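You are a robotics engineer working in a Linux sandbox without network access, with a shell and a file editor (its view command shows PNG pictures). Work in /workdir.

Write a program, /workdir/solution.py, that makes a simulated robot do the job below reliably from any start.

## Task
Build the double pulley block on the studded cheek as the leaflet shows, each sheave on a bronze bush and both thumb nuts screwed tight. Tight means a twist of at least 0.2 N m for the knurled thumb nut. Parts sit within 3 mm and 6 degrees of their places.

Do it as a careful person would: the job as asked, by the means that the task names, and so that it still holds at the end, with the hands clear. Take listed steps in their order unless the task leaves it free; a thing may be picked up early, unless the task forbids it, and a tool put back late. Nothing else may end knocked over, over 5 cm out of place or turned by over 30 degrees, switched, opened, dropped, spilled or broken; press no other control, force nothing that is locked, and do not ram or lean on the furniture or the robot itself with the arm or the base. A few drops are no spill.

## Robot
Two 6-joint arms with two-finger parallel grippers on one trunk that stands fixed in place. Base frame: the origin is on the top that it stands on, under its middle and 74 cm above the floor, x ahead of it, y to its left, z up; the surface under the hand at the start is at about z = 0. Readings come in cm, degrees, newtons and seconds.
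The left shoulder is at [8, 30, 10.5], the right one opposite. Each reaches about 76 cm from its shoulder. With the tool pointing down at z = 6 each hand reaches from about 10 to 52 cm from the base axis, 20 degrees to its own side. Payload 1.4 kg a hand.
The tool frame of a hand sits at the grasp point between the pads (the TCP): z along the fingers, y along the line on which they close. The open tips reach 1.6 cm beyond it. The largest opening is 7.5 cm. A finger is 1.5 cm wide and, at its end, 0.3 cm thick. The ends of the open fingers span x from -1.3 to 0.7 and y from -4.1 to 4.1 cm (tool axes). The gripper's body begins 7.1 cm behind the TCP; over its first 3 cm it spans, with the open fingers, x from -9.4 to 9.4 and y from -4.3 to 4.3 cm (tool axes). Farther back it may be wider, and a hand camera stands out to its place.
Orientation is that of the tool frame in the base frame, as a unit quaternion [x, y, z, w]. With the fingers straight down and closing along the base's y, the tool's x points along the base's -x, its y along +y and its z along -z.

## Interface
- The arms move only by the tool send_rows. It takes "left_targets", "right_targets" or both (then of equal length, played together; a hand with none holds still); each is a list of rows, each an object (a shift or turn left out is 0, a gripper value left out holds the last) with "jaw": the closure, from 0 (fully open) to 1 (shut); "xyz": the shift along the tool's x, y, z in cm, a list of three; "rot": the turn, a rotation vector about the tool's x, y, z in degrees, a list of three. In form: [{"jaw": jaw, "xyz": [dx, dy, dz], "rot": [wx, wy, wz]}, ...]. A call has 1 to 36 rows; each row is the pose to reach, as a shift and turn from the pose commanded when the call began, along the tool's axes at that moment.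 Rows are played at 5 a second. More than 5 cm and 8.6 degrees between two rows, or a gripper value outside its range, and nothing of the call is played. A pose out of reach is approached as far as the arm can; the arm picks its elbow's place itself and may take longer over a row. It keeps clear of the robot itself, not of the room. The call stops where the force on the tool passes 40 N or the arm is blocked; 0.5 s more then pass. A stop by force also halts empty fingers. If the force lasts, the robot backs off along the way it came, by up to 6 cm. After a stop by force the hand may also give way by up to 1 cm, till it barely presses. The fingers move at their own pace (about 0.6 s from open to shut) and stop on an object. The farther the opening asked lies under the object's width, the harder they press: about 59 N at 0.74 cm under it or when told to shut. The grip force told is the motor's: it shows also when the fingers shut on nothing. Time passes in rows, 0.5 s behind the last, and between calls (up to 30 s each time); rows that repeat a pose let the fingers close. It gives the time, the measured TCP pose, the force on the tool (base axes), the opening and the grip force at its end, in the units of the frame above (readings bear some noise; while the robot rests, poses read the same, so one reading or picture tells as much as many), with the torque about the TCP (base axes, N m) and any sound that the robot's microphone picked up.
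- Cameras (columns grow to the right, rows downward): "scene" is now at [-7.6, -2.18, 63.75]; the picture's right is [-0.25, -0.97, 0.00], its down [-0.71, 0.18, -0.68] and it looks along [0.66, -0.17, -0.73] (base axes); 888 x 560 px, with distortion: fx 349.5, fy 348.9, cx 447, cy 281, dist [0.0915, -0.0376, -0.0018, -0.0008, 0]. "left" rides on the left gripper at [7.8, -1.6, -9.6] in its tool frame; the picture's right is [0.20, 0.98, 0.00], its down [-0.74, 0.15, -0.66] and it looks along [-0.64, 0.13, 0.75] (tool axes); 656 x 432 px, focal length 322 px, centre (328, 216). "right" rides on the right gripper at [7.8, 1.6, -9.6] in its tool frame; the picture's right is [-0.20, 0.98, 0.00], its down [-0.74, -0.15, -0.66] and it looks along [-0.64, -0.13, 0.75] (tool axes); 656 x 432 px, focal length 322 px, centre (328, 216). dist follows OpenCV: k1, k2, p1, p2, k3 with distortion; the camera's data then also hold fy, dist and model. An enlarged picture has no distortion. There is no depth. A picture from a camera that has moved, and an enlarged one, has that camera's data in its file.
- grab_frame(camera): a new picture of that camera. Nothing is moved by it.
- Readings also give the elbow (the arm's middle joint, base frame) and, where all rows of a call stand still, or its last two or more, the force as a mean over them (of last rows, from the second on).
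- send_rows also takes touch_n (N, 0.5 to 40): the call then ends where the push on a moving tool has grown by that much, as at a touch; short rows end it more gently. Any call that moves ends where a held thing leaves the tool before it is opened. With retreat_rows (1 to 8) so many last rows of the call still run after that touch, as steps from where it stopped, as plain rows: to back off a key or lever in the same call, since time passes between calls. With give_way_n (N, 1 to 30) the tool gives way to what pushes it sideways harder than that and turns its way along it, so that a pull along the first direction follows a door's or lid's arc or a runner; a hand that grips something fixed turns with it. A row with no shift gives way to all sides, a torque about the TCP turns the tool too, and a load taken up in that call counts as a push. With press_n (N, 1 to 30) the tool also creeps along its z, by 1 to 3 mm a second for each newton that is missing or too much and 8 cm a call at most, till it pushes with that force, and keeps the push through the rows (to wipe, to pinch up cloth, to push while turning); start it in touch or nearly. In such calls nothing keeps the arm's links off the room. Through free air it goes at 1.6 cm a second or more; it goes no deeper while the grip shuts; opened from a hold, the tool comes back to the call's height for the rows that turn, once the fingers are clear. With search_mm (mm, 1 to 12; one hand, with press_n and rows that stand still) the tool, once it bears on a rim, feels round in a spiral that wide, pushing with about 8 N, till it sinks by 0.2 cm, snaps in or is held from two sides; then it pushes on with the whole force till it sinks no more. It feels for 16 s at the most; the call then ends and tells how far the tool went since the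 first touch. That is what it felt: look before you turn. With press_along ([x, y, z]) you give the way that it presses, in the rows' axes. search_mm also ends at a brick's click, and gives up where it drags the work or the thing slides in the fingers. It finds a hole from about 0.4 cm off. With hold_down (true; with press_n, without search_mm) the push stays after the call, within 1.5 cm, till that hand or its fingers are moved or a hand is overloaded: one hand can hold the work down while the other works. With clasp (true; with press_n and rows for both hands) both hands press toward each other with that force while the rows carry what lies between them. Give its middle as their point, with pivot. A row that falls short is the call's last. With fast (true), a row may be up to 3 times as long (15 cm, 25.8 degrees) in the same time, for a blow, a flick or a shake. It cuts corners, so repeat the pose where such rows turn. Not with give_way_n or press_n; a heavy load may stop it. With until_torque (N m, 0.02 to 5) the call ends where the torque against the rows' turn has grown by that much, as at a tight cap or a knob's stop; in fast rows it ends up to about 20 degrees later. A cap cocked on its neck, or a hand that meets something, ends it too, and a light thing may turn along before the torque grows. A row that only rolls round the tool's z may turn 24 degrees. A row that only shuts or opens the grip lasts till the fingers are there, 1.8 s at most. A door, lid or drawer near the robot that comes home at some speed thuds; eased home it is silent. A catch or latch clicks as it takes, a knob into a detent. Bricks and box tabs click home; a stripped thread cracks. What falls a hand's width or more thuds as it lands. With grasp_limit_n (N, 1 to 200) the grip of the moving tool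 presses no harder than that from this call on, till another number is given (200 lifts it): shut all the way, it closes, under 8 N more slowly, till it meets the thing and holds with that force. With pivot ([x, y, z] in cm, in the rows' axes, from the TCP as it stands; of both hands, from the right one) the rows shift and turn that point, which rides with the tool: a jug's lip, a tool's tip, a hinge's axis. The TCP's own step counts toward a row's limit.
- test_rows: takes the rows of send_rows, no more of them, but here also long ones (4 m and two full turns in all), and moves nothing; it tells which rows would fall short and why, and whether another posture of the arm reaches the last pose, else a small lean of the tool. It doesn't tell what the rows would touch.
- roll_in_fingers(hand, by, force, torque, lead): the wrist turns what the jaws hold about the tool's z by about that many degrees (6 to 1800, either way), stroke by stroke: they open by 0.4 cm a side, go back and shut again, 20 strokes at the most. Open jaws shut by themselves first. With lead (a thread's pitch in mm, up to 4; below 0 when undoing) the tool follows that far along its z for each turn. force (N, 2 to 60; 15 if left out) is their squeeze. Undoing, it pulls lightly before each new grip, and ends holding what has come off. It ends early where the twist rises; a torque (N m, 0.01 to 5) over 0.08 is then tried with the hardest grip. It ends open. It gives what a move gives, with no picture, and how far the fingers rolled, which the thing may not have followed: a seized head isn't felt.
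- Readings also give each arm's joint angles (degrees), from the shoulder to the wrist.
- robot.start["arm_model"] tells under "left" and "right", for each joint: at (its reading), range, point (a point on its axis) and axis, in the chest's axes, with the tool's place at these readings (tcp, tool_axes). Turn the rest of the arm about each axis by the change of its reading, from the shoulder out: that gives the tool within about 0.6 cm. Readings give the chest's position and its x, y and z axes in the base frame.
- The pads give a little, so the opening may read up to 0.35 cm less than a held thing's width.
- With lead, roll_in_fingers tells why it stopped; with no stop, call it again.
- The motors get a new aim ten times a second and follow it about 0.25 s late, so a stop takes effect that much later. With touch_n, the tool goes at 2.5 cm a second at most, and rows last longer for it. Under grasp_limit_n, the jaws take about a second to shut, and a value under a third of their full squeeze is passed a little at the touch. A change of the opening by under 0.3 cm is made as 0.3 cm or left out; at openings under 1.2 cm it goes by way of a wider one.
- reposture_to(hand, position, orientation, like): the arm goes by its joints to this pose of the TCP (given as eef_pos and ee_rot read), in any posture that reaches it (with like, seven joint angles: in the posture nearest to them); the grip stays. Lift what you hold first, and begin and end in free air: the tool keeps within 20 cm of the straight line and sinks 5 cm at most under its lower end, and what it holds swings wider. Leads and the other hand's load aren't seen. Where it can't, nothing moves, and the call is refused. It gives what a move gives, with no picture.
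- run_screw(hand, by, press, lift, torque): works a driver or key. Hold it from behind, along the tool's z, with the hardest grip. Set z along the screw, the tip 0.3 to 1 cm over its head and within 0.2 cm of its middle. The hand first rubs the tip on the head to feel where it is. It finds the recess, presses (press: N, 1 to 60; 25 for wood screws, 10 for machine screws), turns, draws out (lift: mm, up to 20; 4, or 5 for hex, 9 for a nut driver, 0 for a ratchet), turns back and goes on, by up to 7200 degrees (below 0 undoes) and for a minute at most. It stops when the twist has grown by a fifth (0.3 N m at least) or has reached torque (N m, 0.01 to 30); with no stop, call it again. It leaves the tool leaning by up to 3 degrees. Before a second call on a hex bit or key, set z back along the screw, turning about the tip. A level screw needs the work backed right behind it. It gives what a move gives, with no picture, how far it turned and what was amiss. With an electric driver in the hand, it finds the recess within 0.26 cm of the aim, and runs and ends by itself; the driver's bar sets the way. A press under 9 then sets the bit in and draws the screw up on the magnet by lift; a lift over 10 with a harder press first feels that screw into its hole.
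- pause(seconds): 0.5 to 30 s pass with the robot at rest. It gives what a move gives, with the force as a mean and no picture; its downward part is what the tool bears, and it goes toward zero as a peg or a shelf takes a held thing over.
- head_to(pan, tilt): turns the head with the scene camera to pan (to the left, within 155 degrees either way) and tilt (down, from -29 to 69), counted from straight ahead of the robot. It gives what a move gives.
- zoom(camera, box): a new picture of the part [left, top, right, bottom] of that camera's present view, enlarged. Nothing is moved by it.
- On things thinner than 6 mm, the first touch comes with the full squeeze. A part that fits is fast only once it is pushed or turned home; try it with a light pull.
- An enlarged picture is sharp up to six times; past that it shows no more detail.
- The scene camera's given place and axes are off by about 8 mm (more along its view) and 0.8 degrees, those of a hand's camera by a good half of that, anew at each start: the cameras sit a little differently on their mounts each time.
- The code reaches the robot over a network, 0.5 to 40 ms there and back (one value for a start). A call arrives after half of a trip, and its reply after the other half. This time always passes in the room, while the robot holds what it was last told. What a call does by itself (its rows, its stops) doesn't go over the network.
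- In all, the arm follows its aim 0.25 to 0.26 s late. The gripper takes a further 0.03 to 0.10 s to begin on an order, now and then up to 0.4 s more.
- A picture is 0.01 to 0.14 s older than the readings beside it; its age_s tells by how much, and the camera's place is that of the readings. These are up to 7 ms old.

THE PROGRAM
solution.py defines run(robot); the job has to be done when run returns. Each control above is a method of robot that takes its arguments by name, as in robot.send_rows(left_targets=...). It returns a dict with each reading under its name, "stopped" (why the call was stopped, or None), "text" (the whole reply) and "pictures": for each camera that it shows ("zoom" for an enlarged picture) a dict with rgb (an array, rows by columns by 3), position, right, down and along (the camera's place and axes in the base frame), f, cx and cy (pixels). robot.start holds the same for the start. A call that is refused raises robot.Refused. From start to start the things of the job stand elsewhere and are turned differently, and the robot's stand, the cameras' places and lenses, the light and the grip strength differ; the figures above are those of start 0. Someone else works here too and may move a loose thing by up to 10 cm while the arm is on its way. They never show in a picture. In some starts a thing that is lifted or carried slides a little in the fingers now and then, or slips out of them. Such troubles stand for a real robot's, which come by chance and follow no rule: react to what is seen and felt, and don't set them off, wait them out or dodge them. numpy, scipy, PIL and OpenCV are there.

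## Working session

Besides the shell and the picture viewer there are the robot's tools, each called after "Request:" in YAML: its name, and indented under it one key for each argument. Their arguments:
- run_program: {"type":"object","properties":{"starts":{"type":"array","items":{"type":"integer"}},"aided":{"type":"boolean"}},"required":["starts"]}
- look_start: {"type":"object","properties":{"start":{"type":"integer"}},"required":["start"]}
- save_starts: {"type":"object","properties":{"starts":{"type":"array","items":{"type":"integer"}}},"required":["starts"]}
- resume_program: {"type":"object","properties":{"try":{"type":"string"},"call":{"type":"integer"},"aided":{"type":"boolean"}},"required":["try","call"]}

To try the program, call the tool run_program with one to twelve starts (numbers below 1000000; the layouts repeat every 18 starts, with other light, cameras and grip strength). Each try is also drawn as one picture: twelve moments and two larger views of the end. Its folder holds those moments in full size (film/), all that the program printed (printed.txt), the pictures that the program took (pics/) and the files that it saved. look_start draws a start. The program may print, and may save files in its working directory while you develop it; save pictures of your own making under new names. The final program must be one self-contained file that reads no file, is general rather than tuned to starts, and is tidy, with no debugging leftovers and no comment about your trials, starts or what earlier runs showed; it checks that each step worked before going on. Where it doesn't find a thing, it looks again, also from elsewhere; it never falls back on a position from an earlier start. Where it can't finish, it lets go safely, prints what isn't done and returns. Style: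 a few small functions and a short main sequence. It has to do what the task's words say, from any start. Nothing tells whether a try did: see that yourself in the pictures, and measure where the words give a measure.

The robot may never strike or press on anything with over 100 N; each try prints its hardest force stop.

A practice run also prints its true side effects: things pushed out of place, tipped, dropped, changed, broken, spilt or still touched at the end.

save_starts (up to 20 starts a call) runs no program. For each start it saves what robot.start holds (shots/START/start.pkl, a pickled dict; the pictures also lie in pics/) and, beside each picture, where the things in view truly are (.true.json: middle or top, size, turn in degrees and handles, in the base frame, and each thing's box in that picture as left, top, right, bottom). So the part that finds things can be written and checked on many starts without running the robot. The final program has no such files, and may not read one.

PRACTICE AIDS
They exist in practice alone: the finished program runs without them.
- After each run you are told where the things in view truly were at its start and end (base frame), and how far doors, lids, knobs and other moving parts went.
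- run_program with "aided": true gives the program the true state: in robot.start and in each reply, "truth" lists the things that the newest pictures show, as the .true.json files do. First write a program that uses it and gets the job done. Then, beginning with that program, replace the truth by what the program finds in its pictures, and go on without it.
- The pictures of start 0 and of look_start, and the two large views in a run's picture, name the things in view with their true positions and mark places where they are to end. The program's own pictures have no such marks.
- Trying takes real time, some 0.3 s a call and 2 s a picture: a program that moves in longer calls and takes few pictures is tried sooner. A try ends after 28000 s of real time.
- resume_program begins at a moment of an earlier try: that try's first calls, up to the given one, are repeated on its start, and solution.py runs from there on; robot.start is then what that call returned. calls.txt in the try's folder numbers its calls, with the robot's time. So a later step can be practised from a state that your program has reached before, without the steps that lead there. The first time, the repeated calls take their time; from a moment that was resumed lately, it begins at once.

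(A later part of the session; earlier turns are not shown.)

Request:
run_program:
  starts: [38,44,50,52,39,46]
  aided: true

```text
start 38: the program ran to its end; ended at 1328 s after 869 calls; force stops 0; side effects: none; picture: runs/029_start38/film.png
truly, at the start (base frame, cm): studded cheek middle [27.9, -1.2, 3.9], turned 144.0 degrees; hook plate middle [59.7, -36.4, 2.2], turned -45.0 degrees; top cheek middle [64.3, -28.0, 2.2], turned -45.0 degrees; bronze bush middle [40.6, -13.3, 0.9], turned -36.0 degrees; rope sheave middle [47.6, -17.1, 0.8], turned 114.0 degrees; steel spacer middle [35.7, -25.9, 0.9], turned -11.0 degrees; steel spacer middle [19.9, 6.9, 0.9], turned 149.0 degrees; bronze bush middle [8.4, 1.4, 0.9], turned 166.0 degrees; rope sheave middle [32.5, 10.3, 0.8], turned -126.0 degrees; steel spacer middle [50.3, 0.0, 0.9], turned 179.0 degrees; steel spacer middle [44.1, -1.0, 0.9], turned 102.0 degrees; thick washer middle [49.2, -5.5, 0.9], turned -41.0 degrees; thick washer middle [52.7, -8.1, 2.3], turned -45.0 degrees; knurled thumb nut middle [22.3, -21.0, 0.6], turned -71.0 degrees; knurled thumb nut middle [50.2, -25.5, 0.6], turned 65.0 degrees; pulley leaflet middle [62.2, 7.4, 13.3], turned -43.0 degrees
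truly, at the end (base frame, cm): studded cheek middle [22.8, -1.1, 3.9], turned -135.0 degrees; hook plate middle [25.3, 1.3, 3.0], turned 44.0 degrees; top cheek middle [22.8, -1.1, 5.6], turned 44.0 degrees; rope sheave middle [22.8, -1.2, 4.2], turned 89.0 degrees; rope sheave middle [22.8, -1.0, 1.6], turned 141.0 degrees; knurled thumb nut middle [26.1, 2.2, 6.8], turned -117.0 degrees; knurled thumb nut middle [19.5, -4.5, 6.8], turned 131.0 degrees
[212] Setback: the spacer is not where it was
[869] The block is built and both nuts are tight.

start 44: the program ran to its end; ended at 1447 s after 990 calls; force stops 0; side effects: none; picture: runs/029_start44/film.png
truly, at the start (base frame, cm): studded cheek middle [41.9, -24.2, 3.9], turned 59.0 degrees; hook plate middle [59.7, -36.4, 2.2], turned -45.0 degrees; top cheek middle [64.0, -28.9, 2.2], turned -44.0 degrees; bronze bush middle [34.7, -15.6, 0.9], turned 104.0 degrees; rope sheave middle [14.8, 1.3, 0.8], turned -123.0 degrees; steel spacer middle [39.2, -8.7, 0.9], turned 91.0 degrees; steel spacer middle [38.0, -1.1, 0.9], turned 113.0 degrees; bronze bush middle [50.6, -17.3, 0.9], turned 172.0 degrees; rope sheave middle [23.2, 15.6, 0.8], turned -80.0 degrees; steel spacer middle [41.2, -12.6, 0.9], turned 138.0 degrees; steel spacer middle [14.1, 21.7, 0.9], turned -10.0 degrees; thick washer middle [52.7, -8.1, 2.3], turned -45.0 degrees; knurled thumb nut middle [31.5, -9.7, 0.6], turned 156.0 degrees; knurled thumb nut middle [52.1, -44.7, 0.6], turned 136.0 degrees; pulley leaflet middle [64.3, 6.0, 13.3], turned -46.0 degrees
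truly, at the end (base frame, cm): studded cheek middle [25.0, -1.0, 3.9], turned 85.0 degrees; hook plate middle [25.3, 2.5, 3.0], turned 84.0 degrees; top cheek middle [25.0, -1.0, 5.6], turned 85.0 degrees; rope sheave middle [25.0, -0.9, 1.6], turned -137.0 degrees; rope sheave middle [24.9, -0.9, 4.2], turned -105.0 degrees; thick washer middle [52.7, -8.1, 2.3], turned -45.0 degrees; knurled thumb nut middle [25.4, 3.7, 6.6], turned -128.0 degrees; knurled thumb nut middle [24.5, -5.6, 6.8], turned -69.0 degrees
[623] Setback: the washer is not on its seat
[990] The block is built and both nuts are tight.

start 50: the program ran to its end; ended at 2797 s after 3411 calls; force stops 0; side effects: none; picture: runs/029_start50/film.png
truly, at the start (base frame, cm): studded cheek middle [3.3, -51.5, 3.9], turned 156.0 degrees; hook plate middle [27.6, -62.9, 2.2], turned -93.0 degrees; top cheek middle [35.7, -60.3, 2.2], turned -90.0 degrees; bronze bush middle [39.9, -19.8, 0.9], turned 167.0 degrees; rope sheave middle [13.8, -39.7, 0.8], turned -28.0 degrees; steel spacer middle [21.0, -19.6, 0.9], turned -21.0 degrees; steel spacer middle [15.8, -17.8, 0.9], turned 103.0 degrees; bronze bush middle [14.1, -13.4, 0.9], turned 77.0 degrees; rope sheave middle [54.3, -11.6, 0.8], turned 11.0 degrees; steel spacer middle [42.6, 3.1, 0.9], turned 176.0 degrees; steel spacer middle [33.6, -9.9, 0.9], turned 131.0 degrees; thick washer middle [41.7, -33.4, 1.6], turned -107.0 degrees; thick washer middle [41.5, -38.0, 2.3], turned -90.0 degrees; knurled thumb nut middle [20.0, -57.8, 0.6], turned 180.0 degrees; knurled thumb nut middle [34.4, -45.7, 0.6], turned 44.0 degrees; pulley leaflet middle [60.7, -42.5, 13.3], turned -89.0 degrees
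truly, at the end (base frame, cm): studded cheek middle [18.4, -0.7, 3.9], turned -91.0 degrees; hook plate middle [18.4, 2.7, 3.0], turned 90.0 degrees; top cheek middle [18.4, -0.7, 5.6], turned 89.0 degrees; rope sheave middle [18.4, -0.7, 4.2], turned 140.0 degrees; rope sheave middle [18.4, -0.7, 1.6], turned -21.0 degrees; thick washer middle [42.0, -35.2, 1.9], turned 98.0 degrees; thick washer middle [18.3, 4.0, 6.1], turned 19.0 degrees; knurled thumb nut middle [20.0, -57.8, 0.6], turned 180.0 degrees; knurled thumb nut middle [34.4, -45.7, 0.6], turned 44.0 degrees
[761] Setback: there is no way to put the washer on
[796] Setback: there is no way to put the washer on
[849] Setback: the washer is not in the fingers
[1301] Setback: no washer is to be seen
[1725] Setback: no washer is to be seen
[2149] Setback: no washer is to be seen
[2569] Setback: no washer is to be seen
[2988] Setback: no washer is to be seen
[3410] Setback: no washer is to be seen
[3411] Not done: putting on a washer, putting on a nut, putting on a nut, tightening a nut, tightening a nut

start 52: the program ran to its end; ended at 1285 s after 865 calls; force stops 0; side effects: none; picture: runs/029_start52/film.png
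truly, at the start (base frame, cm): studded cheek middle [26.3, 14.3, 3.9], turned 60.0 degrees; hook plate middle [31.5, -37.9, 2.2], turned -90.0 degrees; top cheek middle [40.7, -35.3, 2.2], turned -90.0 degrees; bronze bush middle [62.5, 10.3, 0.9], turned 174.0 degrees; rope sheave middle [41.2, 11.8, 0.8], turned 43.0 degrees; steel spacer middle [47.9, 7.1, 0.9], turned -25.0 degrees; steel spacer middle [39.6, -16.0, 0.9], turned -115.0 degrees; bronze bush middle [41.1, -2.0, 0.9], turned -172.0 degrees; rope sheave middle [43.5, 20.5, 0.8], turned 9.0 degrees; steel spacer middle [13.4, -13.2, 0.9], turned -95.0 degrees; steel spacer middle [43.5, 26.4, 0.9], turned -138.0 degrees; thick washer middle [46.8, -9.1, 0.9], turned -92.0 degrees; thick washer middle [46.4, -13.0, 2.3], turned -89.0 degrees; knurled thumb nut middle [46.7, -46.2, 0.6], turned -104.0 degrees; knurled thumb nut middle [25.0, -17.2, 0.6], turned -82.0 degrees; pulley leaflet middle [62.9, -19.0, 13.3], turned -86.0 degrees
truly, at the end (base frame, cm): studded cheek middle [19.3, -0.6, 3.9], turned 70.0 degrees; hook plate middle [20.4, 2.6, 3.0], turned 70.0 degrees; top cheek middle [19.4, -0.5, 5.6], turned 70.0 degrees; bronze bush middle [19.3, -0.6, 4.3], turned 68.0 degrees; rope sheave middle [19.4, -0.6, 1.6], turned -36.0 degrees; steel spacer middle [21.0, 3.8, 4.3], turned 152.0 degrees; rope sheave middle [19.3, -0.6, 4.2], turned -71.0 degrees; steel spacer middle [17.8, -5.0, 4.3], turned 124.0 degrees; thick washer middle [20.9, 3.8, 6.1], turned -72.0 degrees; knurled thumb nut middle [17.7, -5.0, 6.8], turned -62.0 degrees; knurled thumb nut middle [21.0, 3.8, 6.8], turned -173.0 degrees
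[111] Setback: the bush is not where it was
[865] The block is built and both nuts are tight.

start 39: the program ran to its end; ended at 1437 s after 964 calls; force stops 0; side effects: none; picture: runs/029_start39/film.png
truly, at the start (base frame, cm): studded cheek middle [25.0, -3.3, 3.9], turned -13.0 degrees; hook plate middle [31.5, -27.9, 2.2], turned -90.0 degrees; top cheek middle [40.7, -25.3, 2.2], turned -90.0 degrees; bronze bush middle [28.4, 16.7, 0.9], turned -33.0 degrees; rope sheave middle [37.9, 3.9, 0.8], turned 71.0 degrees; steel spacer middle [15.1, -11.6, 0.9], turned -94.0 degrees; steel spacer middle [27.2, -10.6, 0.9], turned -126.0 degrees; bronze bush middle [57.5, 27.4, 0.9], turned -135.0 degrees; rope sheave middle [17.2, 30.5, 0.8], turned 76.0 degrees; steel spacer middle [19.8, 12.3, 0.9], turned 114.0 degrees; steel spacer middle [23.4, 37.8, 0.9], turned -177.0 degrees; thick washer middle [47.2, 1.4, 0.9], turned -84.0 degrees; thick washer middle [46.5, -3.0, 2.3], turned -90.0 degrees; knurled thumb nut middle [40.4, -4.3, 0.6], turned -46.0 degrees; knurled thumb nut middle [50.0, -10.9, 0.6], turned 22.0 degrees; pulley leaflet middle [66.2, 1.5, 13.3], turned -89.0 degrees
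truly, at the end (base frame, cm): studded cheek middle [17.6, -0.2, 3.9], turned 69.0 degrees; hook plate middle [18.8, 3.1, 3.0], turned 69.0 degrees; top cheek middle [17.6, -0.2, 5.6], turned 69.0 degrees; bronze bush middle [17.6, -0.2, 4.3], turned -88.0 degrees; rope sheave middle [17.6, -0.2, 4.2], turned 175.0 degrees; thick washer middle [19.3, 4.3, 6.1], turned -62.0 degrees; knurled thumb nut middle [19.3, 4.2, 6.8], turned 103.0 degrees; knurled thumb nut middle [16.0, -4.6, 6.8], turned 131.0 degrees
[188] Setback: the spacer is not where it was
[320] Setback: there is no way to grip the bush
[964] The block is built and both nuts are tight.

start 46: the program ran to its end; ended at 1313 s after 867 calls; force stops 0; side effects: none; picture: runs/029_start46/film.png
truly, at the start (base frame, cm): studded cheek middle [29.3, -6.1, 3.9], turned -122.0 degrees; hook plate middle [52.8, -29.0, 2.2], turned -46.0 degrees; top cheek middle [57.3, -20.9, 2.2], turned -45.0 degrees; bronze bush middle [22.8, -13.5, 0.9], turned 34.0 degrees; rope sheave middle [21.3, 10.0, 0.8], turned 17.0 degrees; steel spacer middle [35.0, -21.6, 0.9], turned 48.0 degrees; steel spacer middle [12.6, -5.9, 0.9], turned 46.0 degrees; bronze bush middle [39.4, 26.7, 0.9], turned -65.0 degrees; rope sheave middle [12.7, 16.2, 0.8], turned 178.0 degrees; steel spacer middle [33.8, 16.9, 0.9], turned 24.0 degrees; steel spacer middle [36.7, 11.2, 0.9], turned 26.0 degrees; thick washer middle [41.4, 3.2, 2.3], turned -45.0 degrees; thick washer middle [44.2, 0.0, 0.9], turned -64.0 degrees; knurled thumb nut middle [31.3, -15.6, 0.6], turned 155.0 degrees; knurled thumb nut middle [34.4, -32.4, 0.6], turned 25.0 degrees; pulley leaflet middle [60.2, 10.2, 13.3],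 turned -45.0 degrees
truly, at the end (base frame, cm): studded cheek middle [22.7, -1.5, 3.9], turned -137.0 degrees; hook plate middle [25.2, 0.7, 3.0], turned 43.0 degrees; top cheek middle [22.7, -1.5, 5.6], turned 43.0 degrees; bronze bush middle [22.7, -1.5, 4.3], turned 161.0 degrees; steel spacer middle [26.2, 1.7, 4.3], turned 108.0 degrees; steel spacer middle [19.2, -4.7, 1.7], turned -78.0 degrees; thick washer middle [26.1, 1.7, 6.1], turned 56.0 degrees; knurled thumb nut middle [26.1, 1.7, 6.8], turned 140.0 degrees; knurled thumb nut middle [19.3, -4.7, 6.8], turned 55.0 degrees
[510] Setback: the washer is not where it was
[867] The block is built and both nuts are tight.
```

```bash
cd /workdir; wc -l dev/src/*.py; ls runs | tail -20
```

```text
   23 dev/src/00_head.py
   99 dev/src/10_poses.py
  208 dev/src/20_shapes.py
  157 dev/src/30_vision.py
  107 dev/src/40_hand.py
  222 dev/src/50_plan.py
  354 dev/src/60_survey.py
  261 dev/src/70_job.py
 1431 total
025_start0
025_start1
025_start14
025_start17
025_start7
025_start9
026_start17
027_start17
028_start36
028_start38
028_start44
028_start50
028_start51
028_start52
029_start38
029_start39
029_start44
029_start46
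029_start50
029_start52
```

```bash
cd /workdir; cat dev/src/00_head.py dev/src/10_poses.py dev/src/20_shapes.py dev/src/30_vision.py
```

```text
"""Builds the double pulley block on the studded cheek.

The scene camera finds the parts; the hand cameras measure each part, its seat in the fingers and
the block by fitting their edges. Lengths are in cm, angles in degrees, poses are 4 x 4 matrices.
"""
import contextlib
import copy
import functools
import itertools
import operator

import cv2
import numpy as np
from numpy.linalg import inv, norm
from scipy.optimize import least_squares
from scipy.spatial.distance import cdist
from scipy.spatial.transform import Rotation

FIRST, LAST = operator.itemgetter(0), operator.itemgetter(-1)


class Trouble(Exception):
    """A step did not work."""
# ---------------------------------------------------------------- poses and kinematics

BASES = {"left": (6.0, 30.0, 10.5), "right": (6.0, -30.0, 10.5)}
UPPER_ARM, FOREARM, WRIST, TOOL = 26.4, (24.5, 0.0, 6.0), 7.4, (4.4, 0.0, 16.63)
JOINT_RANGES = np.array([[-145, 145], [-88, 118], [22, 175], [-178, -2], [-88, 88], [-118, 118]])
LONGEST_SPAN = 51.5


def shift(x=0.0, y=0.0, z=0.0):
    pose = np.eye(4)
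    pose[:3, 3] = x, y, z
    return pose


def turn(axis, degrees):
    i, j = {"x": (1, 2), "y": (2, 0), "z": (0, 1)}[axis]
    pose = np.eye(4)
    pose[i, i] = pose[j, j] = np.cos(np.radians(degrees))
    pose[j, i] = np.sin(np.radians(degrees))
    pose[i, j] = -pose[j, i]
    return pose


def make_pose(position, rotation):
    pose = shift(*position)
    pose[:3, :3] = rotation.as_matrix()
    return pose


def apply(pose, points):
    return np.asarray(points) @ pose[:3, :3].T + pose[:3, 3]


def nudged(pose, step):
    """The pose shifted by step[:3] and turned about its own origin by step[3:]."""
    turned = Rotation.from_rotvec(step[3:], degrees=True) * Rotation.from_matrix(pose[:3, :3])
    return make_pose(pose[:3, 3] + step[:3], turned)


def difference(start, end):
    """The step that nudges start to end."""
    spin = Rotation.from_matrix(end[:3, :3] @ start[:3, :3].T).as_rotvec(degrees=True)
    return np.r_[end[:3, 3] - start[:3, 3], spin]


def tilt_of(pose):
    return np.degrees(np.arccos(np.clip(pose[2, 2], -1, 1)))


def yaw_of(pose):
    return np.degrees(np.arctan2(pose[1, 0], pose[0, 0]))


def apart(a, b):
    """The level distance between two poses."""
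    return norm(a[:2, 3] - b[:2, 3])


class Arm:
    """The kinematics of an arm whose joints stand beyond their readings by the offsets."""

    def __init__(self, side):
        self.side, self.base, self.offsets = side, np.array(BASES[side]), np.zeros(6)

    def links(self, joints):
        """The frames of shoulder, elbow, forearm end and tool."""
        shoulder = shift(*self.base) @ turn("z", joints[0]) @ shift(2.0) @ turn("y", joints[1])
        elbow = shoulder @ shift(z=UPPER_ARM) @ turn("y", joints[2] - 90)
        forearm = elbow @ shift(*FOREARM) @ turn("y", joints[3])
        wrist = forearm @ shift(z=-WRIST) @ turn("x", joints[4]) @ turn("z", joints[5]) @ turn("y", 180)
        return shoulder, elbow, forearm, wrist @ shift(*TOOL)

    def tool_pose(self, joints):
        return self.links(joints)[-1]

    def swing_to(self, point):
        return np.degrees(np.arctan2(point[1] - self.base[1], point[0] - self.base[0]))

    def joints_for(self, tool):
        """The joint angles for a tool pose; the elbow comes out just past its range where the arm is too short."""
        wrist = apply(tool, np.negative(TOOL))
        swing = self.swing_to(wrist)
        rest = turn("z", -swing) @ tool @ turn("y", 180)
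        pitch = np.arctan2(rest[0, 2], rest[2, 2])
        out = norm((wrist - self.base)[:2]) - 2.0 + WRIST * np.sin(pitch)
        up = wrist[2] - self.base[2] + WRIST * np.cos(pitch)
        span, lower = min(np.hypot(out, up), LONGEST_SPAN), norm(FOREARM)
        cosines = [(span**2 + UPPER_ARM**2 - lower**2) / (2 * span * UPPER_ARM),
                   (span**2 - UPPER_ARM**2 - lower**2) / (2 * lower * UPPER_ARM)]
        lift, bend = np.arccos(np.clip(cosines, -1, 1))
        shoulder, elbow = np.arctan2(out, up) - lift, bend + np.arctan2(FOREARM[2], FOREARM[0])
        rest_angles = [shoulder, elbow, pitch + np.pi / 2 - shoulder - elbow,
                       -np.arcsin(np.clip(rest[1, 2], -1, 1)), np.arctan2(rest[1, 0], rest[1, 1])]
        return np.r_[swing, np.degrees(rest_angles)]

    def stops(self, margin=0.0):
        """The lowest and the highest joint angles, with a margin."""
        offsets = self.offsets * [1, 1, 0, 1, 1, 1]
        return JOINT_RANGES[:, 0] + offsets + margin, JOINT_RANGES[:, 1] + offsets - margin
# ---------------------------------------------------------------- shapes

class Solid:
    """A body within the box low..high of its own frame; gap() is below zero inside it."""

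    pose = np.eye(4)
    drawn = True

    def moved(self, pose):
        other = copy.copy(self)
        other.pose = pose @ self.pose
        return other


class Box(Solid):
    def __init__(self, low, high, drawn=False):
        self.low, self.high, self.drawn = np.array(low, float), np.array(high, float), drawn

    def gap(self, points):
        beyond = np.maximum(self.low - points, points - self.high)
        return norm(np.maximum(beyond, 0), axis=-1) + np.minimum(beyond.max(-1), 0)

    def lines(self, eye):
        corners = np.array(list(itertools.product(*zip(self.low, self.high))))
        return [np.linspace(a, b, 16)[1:-1] for a, b in itertools.combinations(corners, 2) if (a != b).sum() == 1]


class Balls(Solid):
    """A body made of balls (x, y, z, radius)."""

    drawn = False

    def __init__(self, balls):
        self.centres, self.radii = balls[:, :3], balls[:, 3]
        self.low, self.high = (self.centres - balls[:, 3:]).min(0), (self.centres + balls[:, 3:]).max(0)

    def gap(self, points):
        return (cdist(points.reshape(-1, 3), self.centres) - self.radii).min(1).reshape(points.shape[:-1])


class Round(Solid):
    """An upright round or oval body. Profiles list (radius, height); bores list (x, profile)."""

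    def __init__(self, profile, bores=(), marks=(), oval=False, x=0.0):
        self.profile, self.marks, self.oval, self.pose = np.array(profile, float), list(marks), oval, shift(x)
        self.bores = [(at, np.array(bore, float)) for at, bore in bores]
        self.radius = self.profile[:, 0].max()
        self.low = np.array([-self.radius, -self.radius * self.width(0), self.profile[0, 1]])
        self.high = np.array([self.radius, self.radius * self.width(0), self.profile[-1, 1]])

    def width(self, x):
        return 0.46 * (1 - 0.172 * np.minimum((x / self.radius) ** 2, 1)) if self.oval else 1.0

    def gap(self, points):
        x, y, z = np.moveaxis(points, -1, 0)
        radius = np.interp(z, *self.profile.T[::-1])
        side = np.hypot(x, y) * (1 - radius / (np.hypot(x, y / self.width(x)) + 1e-9))
        for at, bore in self.bores:
            side = np.maximum(side, np.interp(z, *bore.T[::-1]) - np.hypot(x - at, y))
        end = np.maximum(self.low[2] - z, z - self.high[2])
        return np.hypot(np.maximum(side, 0), np.maximum(end, 0)) + np.minimum(np.maximum(side, end), 0)

    def lines(self, eye):
        lines = [circle(radius, z) for radius, z in list(self.profile) + self.marks]
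        for line in lines:
            line[:, 1] *= self.width(line[:, 0])
        lines += [circle(radius, z) + [at, 0, 0] for at, bore in self.bores for radius, z in bore]
        if not self.oval and self.high[2] - self.low[2] > 1:
            heights = np.arange(self.low[2] + 0.2, self.high[2] - 0.2, 0.2)
            half = np.arccos(min(self.radius / np.hypot(eye[0], eye[1]), 1))
            for angle in np.arctan2(eye[1], eye[0]) + [-half, half]:
                lines.append(np.array([[self.radius * np.cos(angle), self.radius * np.sin(angle), z] for z in heights]))
        return lines


class Finger(Solid):
    """A finger in the tool frame, with its pad at y = offset."""

    HEIGHTS = [-6.3, -4.8, -4.0, -3.0, -2.5, -2.0, -1.5, -1.0, -0.7, 0.0, 0.7, 1.35, 1.6]
    BACKS = [-9.4, -9.4, -6.6, -4.07, -3.72, -3.37, -3.01, -2.65, -2.45, -1.98, -1.4, -0.81, -0.58]
    THICKS = [3.0, 2.8, 2.6, 1.7, 1.273, 1.05, 0.828, 0.693, 0.612, 0.498, 0.37, 0.247, 0.2]
    FRONT = 0.57

    def __init__(self, offset):
        self.pose = shift(y=offset) @ np.diag([1, np.copysign(1, offset), 1, 1])
        self.low, self.high = np.array([-9.4, 0, -6.3]), np.array([self.FRONT, 3.0, 1.6])

    def gap(self, points):
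        x, y, z = np.moveaxis(points, -1, 0)
        back, thick = np.interp(z, self.HEIGHTS, self.BACKS), np.interp(z, self.HEIGHTS, self.THICKS)
        return np.max([back - x, x - self.FRONT, -y, y - thick, z - 1.6, -6.3 - z], axis=0)

    def lines(self, eye):
        z = np.linspace(-2.5, 1.35, 30)
        back = np.c_[np.interp(z, self.HEIGHTS, self.BACKS), 0 * z, z]
        front = np.c_[0 * z + self.FRONT, np.interp(z, self.HEIGHTS, self.THICKS), z]
        return [back, front, np.linspace([-0.4, 0, 1.6], [0.3, 0, 1.6], 8),
                np.linspace([0.47, 0.06, 1.6], [0.47, 0.14, 1.6], 4)]


def circle(radius, z):
    angle = np.linspace(0, 2 * np.pi, int(16 + 16 * radius), endpoint=False)
    return np.c_[radius * np.cos(angle), radius * np.sin(angle), z + 0 * angle]


def tube(radius, height, chamfer, bore, bore_chamfer, marks=()):
    def wall(r, c):
        return [(r - c, 0), (r, abs(c)), (r, height - abs(c)), (r - c, height)] if c else [(r, 0), (r, height)]
    return [Round(wall(radius, chamfer), [(0, wall(bore, -bore_chamfer))], [(r, height) for r in marks])]


def plate(holes):
    return [Round([(6.39, 0), (6.39, 0.8)], [(x, [(r, 0), (r, 0.8)]) for x, r in holes], oval=True)]


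def moved(solids, pose):
    return [solid.moved(pose) for solid in solids]


def fingers(opening):
    return [Finger(opening / 2 + 1e-3), Finger(-opening / 2 - 1e-3)]


STUD_X, STUD_TOP, AXLE_TOP = 4.7, 7.705, 6.0
HOLES = [(-STUD_X, 0.463), (0, 0.652), (STUD_X, 0.463)]
LEAFLET_FACE = Box([-21, 0, 0], [21, 0.05, 29.7], drawn=True).moved(turn("x", -26.8))
HOOK_LINE = np.array([[10.75 + 1.85 * np.cos(angle), 1.85 * np.sin(angle), 0.8] for angle in np.linspace(-0.5, 2.8, 16)])
SHAPES = {
    "bush": tube(0.91, 1.78, 0.082, 0.621, 0.082),
    "spacer": tube(0.802, 1.8, 0.085, 0.44, 0.085),
    "sheave": tube(2.646, 1.642, 0.1, 0.928, 0.123, marks=(2.14, 1.35)),
    "washer": tube(1.151, 0.25, 0, 0.438, 0),
    "nut": tube(1.3, 1.2, 0.1, 0.431, 0),
    "top cheek": plate(HOLES),
    "hook plate": plate(HOLES) + [Box([6.3, -0.7, 0], [8.6, 0.7, 0.8]), Box([8.6, -2.3, 0], [13.2, 2.3, 0.8])],
    "cheek": plate([]) + [Round([(0.6, 0.8), (0.6, AXLE_TOP - 0.27), (0.4, AXLE_TOP)])]
    + [Round([(0.396, 0.8), (0.396, 5.78), (0.396, STUD_TOP - 0.21), (0.24, STUD_TOP)], x=x) for x in (-STUD_X, STUD_X)],
    "stand": [Box([-5, -2, 0], [5, 2, 0.8], drawn=True)]
    + [Round(profile, x=x) for x in (-3, 3) for profile in ([(0.6, 0.8), (0.6, 2.2)], [(0.33, 2.2), (0.33, 2.9)])],
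    "rack": [Box([-7, -3.6, 0], [13.7, 12.2, 0.8])] + [Box([x - 0.6, -3.6, 0], [x + 0.6, 12.2, 1.8]) for x in (-2, 4.2)],
    "leaflet": [Box([-21, 0, 0], [21, 6, 29.7]).moved(LEAFLET_FACE.pose), Box([-21, 5, 0], [21, 20, 10]),
                Box([-200, 19, 0], [200, 60, 100])],
    "pole": [Round([(radius, 0), (radius, height)]) for radius, height in ((5.3, 1.2), (3.6, 6), (2.4, 70))],
}
PLATES = ("cheek", "hook plate", "top cheek")
OBLONG = PLATES + ("stand",)


class Thing:
    """A thing on the bench; the poses of the parts that it carries are given in its own frame."""

    def __init__(self, kind, pose):
        self.kind, self.pose, self.level, self.parts, self.lost = kind, pose, pose[2, 3], [], False

    @property
    def shape(self):
        return SHAPES[self.kind] + [solid for part in self.parts for solid in part.solids]

    @property
    def solids(self):
        return moved(self.shape, self.pose)

    @property
    def middle(self):
        return apply(self.pose, [0, 0, height_of(self.kind) / 2])


def levelled(pose, level):
    """The pose stood exactly upright on the level, unless it clearly leans."""
    return pose if tilt_of(pose) > 8 else shift(*pose[:2, 3], level) @ turn("z", yaw_of(pose))


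def height_of(kind):
    return max(solid.high[2] for solid in SHAPES[kind])


def gripped_width(kind):
    return 2 * SHAPES[kind][kind == "cheek"].high[1]


def hidden(points, eye, solids):
    """Which of the points the solids hide from the eye."""
    result = np.zeros(len(points), bool)
    for solid in solids:
        into = inv(solid.pose)
        start = apply(into, points)
        ray = apply(into, eye) - start + 1e-9
        a, b = (solid.low - start) / ray, (solid.high - start) / ray
        near = np.maximum(np.minimum(a, b).max(1), 0.03 / norm(ray, axis=1))
        far = np.minimum(np.maximum(a, b).min(1), 1)
        hit = (near < far) & ~result
        if hit.any():
            steps = np.linspace(near[hit], far[hit], 20)[..., None]
            result[hit] = (solid.gap(start[hit] + steps * ray[hit]) < -0.004).any(0)
    return result


def outline(solids, eye, blockers=()):
    """Points on the edges of the solids that the eye sees, and the edges' directions there."""
    points, directions = [], []
    for solid in solids:
        for line in solid.lines(apply(inv(solid.pose), eye)) if solid.drawn else ():
            line = apply(solid.pose, line)
            points.append(line)
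            directions.append(np.gradient(line, axis=0, edge_order=2))
    points, directions = np.vstack(points), np.vstack(directions)
    seen = ~hidden(points, eye, list(solids) + list(blockers))
    return points[seen], directions[seen] / norm(directions[seen], axis=1, keepdims=True)
# ---------------------------------------------------------------- fitting shapes to pictures

def camera_pose(picture):
    axes = np.array([picture["right"], picture["down"], picture["along"]], float).T
    return make_pose(picture["position"], Rotation.from_matrix(axes))


class View:
    """A picture with its camera's pose and lens."""

    def __init__(self, picture, pose):
        self.rgb, self.pose = picture["rgb"], pose
        self.focal = np.array([picture["f"], picture.get("fy", picture["f"])])
        self.centre = np.array([picture["cx"], picture["cy"]]) - 0.5
        self.size, self.bulge = np.array(self.rgb.shape[1::-1]), picture.get("dist", (0, 0))[:2]

    @property
    def eye(self):
        return self.pose[:3, 3]

    def lab(self):
        lab = cv2.cvtColor(self.rgb.astype(np.float32) / 255, cv2.COLOR_RGB2Lab)
        return cv2.GaussianBlur(lab * np.float32([1, 1.5, 1.5]), (0, 0), 0.8)

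    def pixels(self, points):
        ahead = (points - self.eye) @ self.pose[:3, :3]
        return ahead[..., :2] / np.maximum(ahead[..., 2:], 0.1) * self.focal + self.centre

    def shows(self, points):
        pixels = self.pixels(points)
        return ((pixels > 2) & (pixels < self.size - 3)).all(-1)

    def scale(self, point):
        """Pixels per cm at the point."""
        return self.focal[0] / max((point - self.eye) @ self.pose[:3, 2], 0.1)

    def box_round(self, point, span):
        """The part of the picture that shows about span cm round the point."""
        half = self.size / 2 * np.clip(span * self.scale(point) / self.size[1], 1 / 6, 1)
        off = self.pixels(point) - self.centre
        square = min(norm(off / self.focal) ** 2, 1.5)
        middle = np.clip(self.centre + off * (1 + np.dot(self.bulge, [square, square**2])), half, self.size - half)
        return np.r_[middle - half, middle + half].tolist()

    def sample(self, pixels, image=None):
        image = self.lab if image is None else image
        return cv2.remap(image, pixels.astype(np.float32), None, cv2.INTER_LINEAR, borderMode=cv2.BORDER_REPLICATE)


class EdgeProbe:
    """The contrast across a shape's edges in a view, and how a small step of the shape moves them."""

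    def __init__(self, view, points, directions, origin):
        shown = view.shows(points)
        self.view, points, directions = view, points[shown], directions[shown]
        self.pixels = view.pixels(points)
        along = view.pixels(points + 0.01 * directions) - self.pixels
        self.along = along / (norm(along, axis=1, keepdims=True) + 1e-9)
        self.across = self.along[:, ::-1] * [-1, 1]
        pull = np.stack([((view.pixels(points + 0.01 * axis) - self.pixels) * self.across).sum(1) * 100
                         for axis in np.eye(3)], axis=1)
        self.slopes = np.c_[pull, np.radians(np.cross(points - origin, pull))]

    def contrast(self, width):
        lines = self.pixels[:, None] + self.across[:, None] * np.arange(-width - 1, width + 2)[:, None]
        colours = sum(self.view.sample(lines + aside * self.along[:, None]) for aside in (-1.2, 0, 1.2)) / 3
        return norm(colours[:, 2:] - colours[:, :-2], axis=2)

    def nearest_edges(self, near):
        """The distance in pixels to the likeliest edge at each point, and that edge's contrast."""
        width = int(2.5 * near) + 2
        contrast = self.contrast(width)
        before, here, after = contrast[:, :-2], contrast[:, 1:-1], contrast[:, 2:]
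        offsets = np.arange(1 - width, width)
        merit = ((here >= before) & (here > after)) * here / (here + 4) * np.exp(-0.5 * (offsets / near) ** 2)
        best = np.arange(len(merit)), merit.argmax(1)
        fraction = 0.5 * (before - after)[best] / np.minimum((before + after - 2 * here)[best], -1e-6)
        return offsets[best[1]] + np.clip(fraction, -0.5, 0.5), here[best] * (merit[best] > 0.05)

    def best_step(self, spread):
        """The step within the spread that lays the edges on most contrast, by shrinking random search."""
        slopes, random = self.slopes * spread, np.random.default_rng(0)
        width = int(np.clip(2.5 * norm(slopes, axis=1).max(), 6, 120))
        contrast = self.contrast(width)
        merit, mean, covariance = contrast / (contrast + 6), np.zeros(6), np.eye(6)
        for _ in range(10):
            steps = random.multivariate_normal(mean, covariance, 600)
            blur = np.sqrt(((slopes @ covariance) * slopes).sum(1).mean()) / 5
            cells = np.clip(np.rint(steps @ slopes.T).astype(int) + width, 0, 2 * width)
            scores = cv2.GaussianBlur(merit, (0, 1), max(blur, 0.5))[np.arange(len(merit)), cells].mean(1)
            best = steps[np.argsort(-scores)[:40]]
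            mean, covariance = best.mean(0), np.cov(best.T) * 1.2 + 1e-8 * np.eye(6)
        return mean * spread


def fit(view, shape, pose, spread, blockers=(), rounds=2):
    """Fits the shape's pose to the view. Gives the pose and the share of edges that were found."""
    start, spread = pose, np.asarray(spread, float) + 1e-6
    for stage, near in enumerate([None] * rounds + [3, 2, 1.5]):
        if stage <= rounds:
            edges = outline(shape, apply(inv(pose), view.eye), moved(blockers, inv(pose)))
        probe = EdgeProbe(view, apply(pose, edges[0]), edges[1] @ pose[:3, :3].T, pose[:3, 3]) if len(edges[0]) else None
        if probe is None or len(probe.pixels) < 25:
            return start, 0.0
        if near is None:
            pose = nudged(pose, probe.best_step(spread * 0.4**stage))
            continue
        distance, contrast = probe.nearest_edges(near)
        slopes, drift, step = probe.slopes * spread, difference(start, pose) / spread, np.zeros(6)
        for _ in range(8):
            weights = contrast / (contrast + 6) / (1 + (2 * (distance - slopes @ step) / near) ** 2) ** 2
            step = np.linalg.solve(slopes.T @ (slopes * weights[:, None]) + 0.3 * np.eye(6),
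                                   slopes.T @ (weights * distance) - 0.3 * drift)
        pose = nudged(pose, step * spread)
    return pose, float(np.mean((abs(distance - slopes @ step) < 1) * contrast / (contrast + 1.5)))


def edge_maps(view, centre, half, cell):
    """The view flattened onto the level square round centre, as edge strength in 8 directions."""
    steps = np.arange(-half, half + 1) * cell
    grid = centre + np.stack(np.broadcast_arrays(steps[None, :], steps[:, None], 0.0), axis=-1)
    smooth = cv2.GaussianBlur(view.lab, (0, 0), max(0.5 * cell * view.scale(centre), 0.3))
    flat = view.sample(view.pixels(grid), smooth)
    dx, dy = cv2.Sobel(flat, -1, 1, 0, scale=0.25), cv2.Sobel(flat, -1, 0, 1, scale=0.25)
    xx, xy, yy = (dx * dx).sum(2), (dx * dy).sum(2), (dy * dy).sum(2)
    angles = np.arange(8, dtype=np.float32)[:, None, None] * np.pi / 8
    strength = np.sqrt(np.maximum(xx * np.sin(angles) ** 2 - xy * np.sin(2 * angles) + yy * np.cos(angles) ** 2, 0))
    return (strength - np.roll(strength, 4, axis=0)) / (np.sqrt(xx + yy) + 5) * view.shows(grid)


def search(view, shape, guesses, reach, count, blockers=()):
    """The likeliest (score, pose) pairs for the shape within reach of the guesses, which differ in yaw only."""
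    size = max(norm(np.maximum(-solid.low, solid.high)[:2]) for solid in shape)
    cell = max(0.05 + 0.012 * size, 0.7 / view.scale(guesses[0][:3, 3]))
    outlines = [outline(moved(shape, guess), view.eye, blockers) for guess in guesses]
    if min(len(points) for points, _ in outlines) < 20:
        return []
    centre = np.r_[guesses[0][:2, 3], np.median(outlines[0][0][:, 2])]
    if view.eye[2] - centre[2] < 0.25 * norm(view.eye - centre):
        return []
    span, templates = int(reach / cell), []
    for points, directions in outlines:
        here, there = (view.eye + ray * (centre[2] - view.eye[2]) / ray[:, 2:]
                       for ray in (points - view.eye, points + 0.01 * directions - view.eye))
        angles = np.rint(np.arctan2(*(there - here).T[1::-1]) * 8 / np.pi) % 8
        templates.append(np.unique(np.c_[angles, np.rint((here - centre)[:, :2] / cell)].astype(int), axis=0))
    border = max(abs(template[:, 1:]).max() for template in templates)
    maps, side = edge_maps(view, centre, span + border, cell), 2 * span + 1
    scores = np.array([sum(maps[k, border + y:border + y + side, border + x:border + x + side]
                           for k, x, y in template) / len(template) for template in templates])
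    best, found = scores.max(0), []
    for _ in range(count):
        y, x = np.unravel_index(best.argmax(), best.shape)
        found.append((best[y, x], shift((x - span) * cell, (y - span) * cell) @ guesses[scores[:, y, x].argmax()]))
        cv2.circle(best, (int(x), int(y)), int(0.6 / cell), -1, -1)
    return found
```

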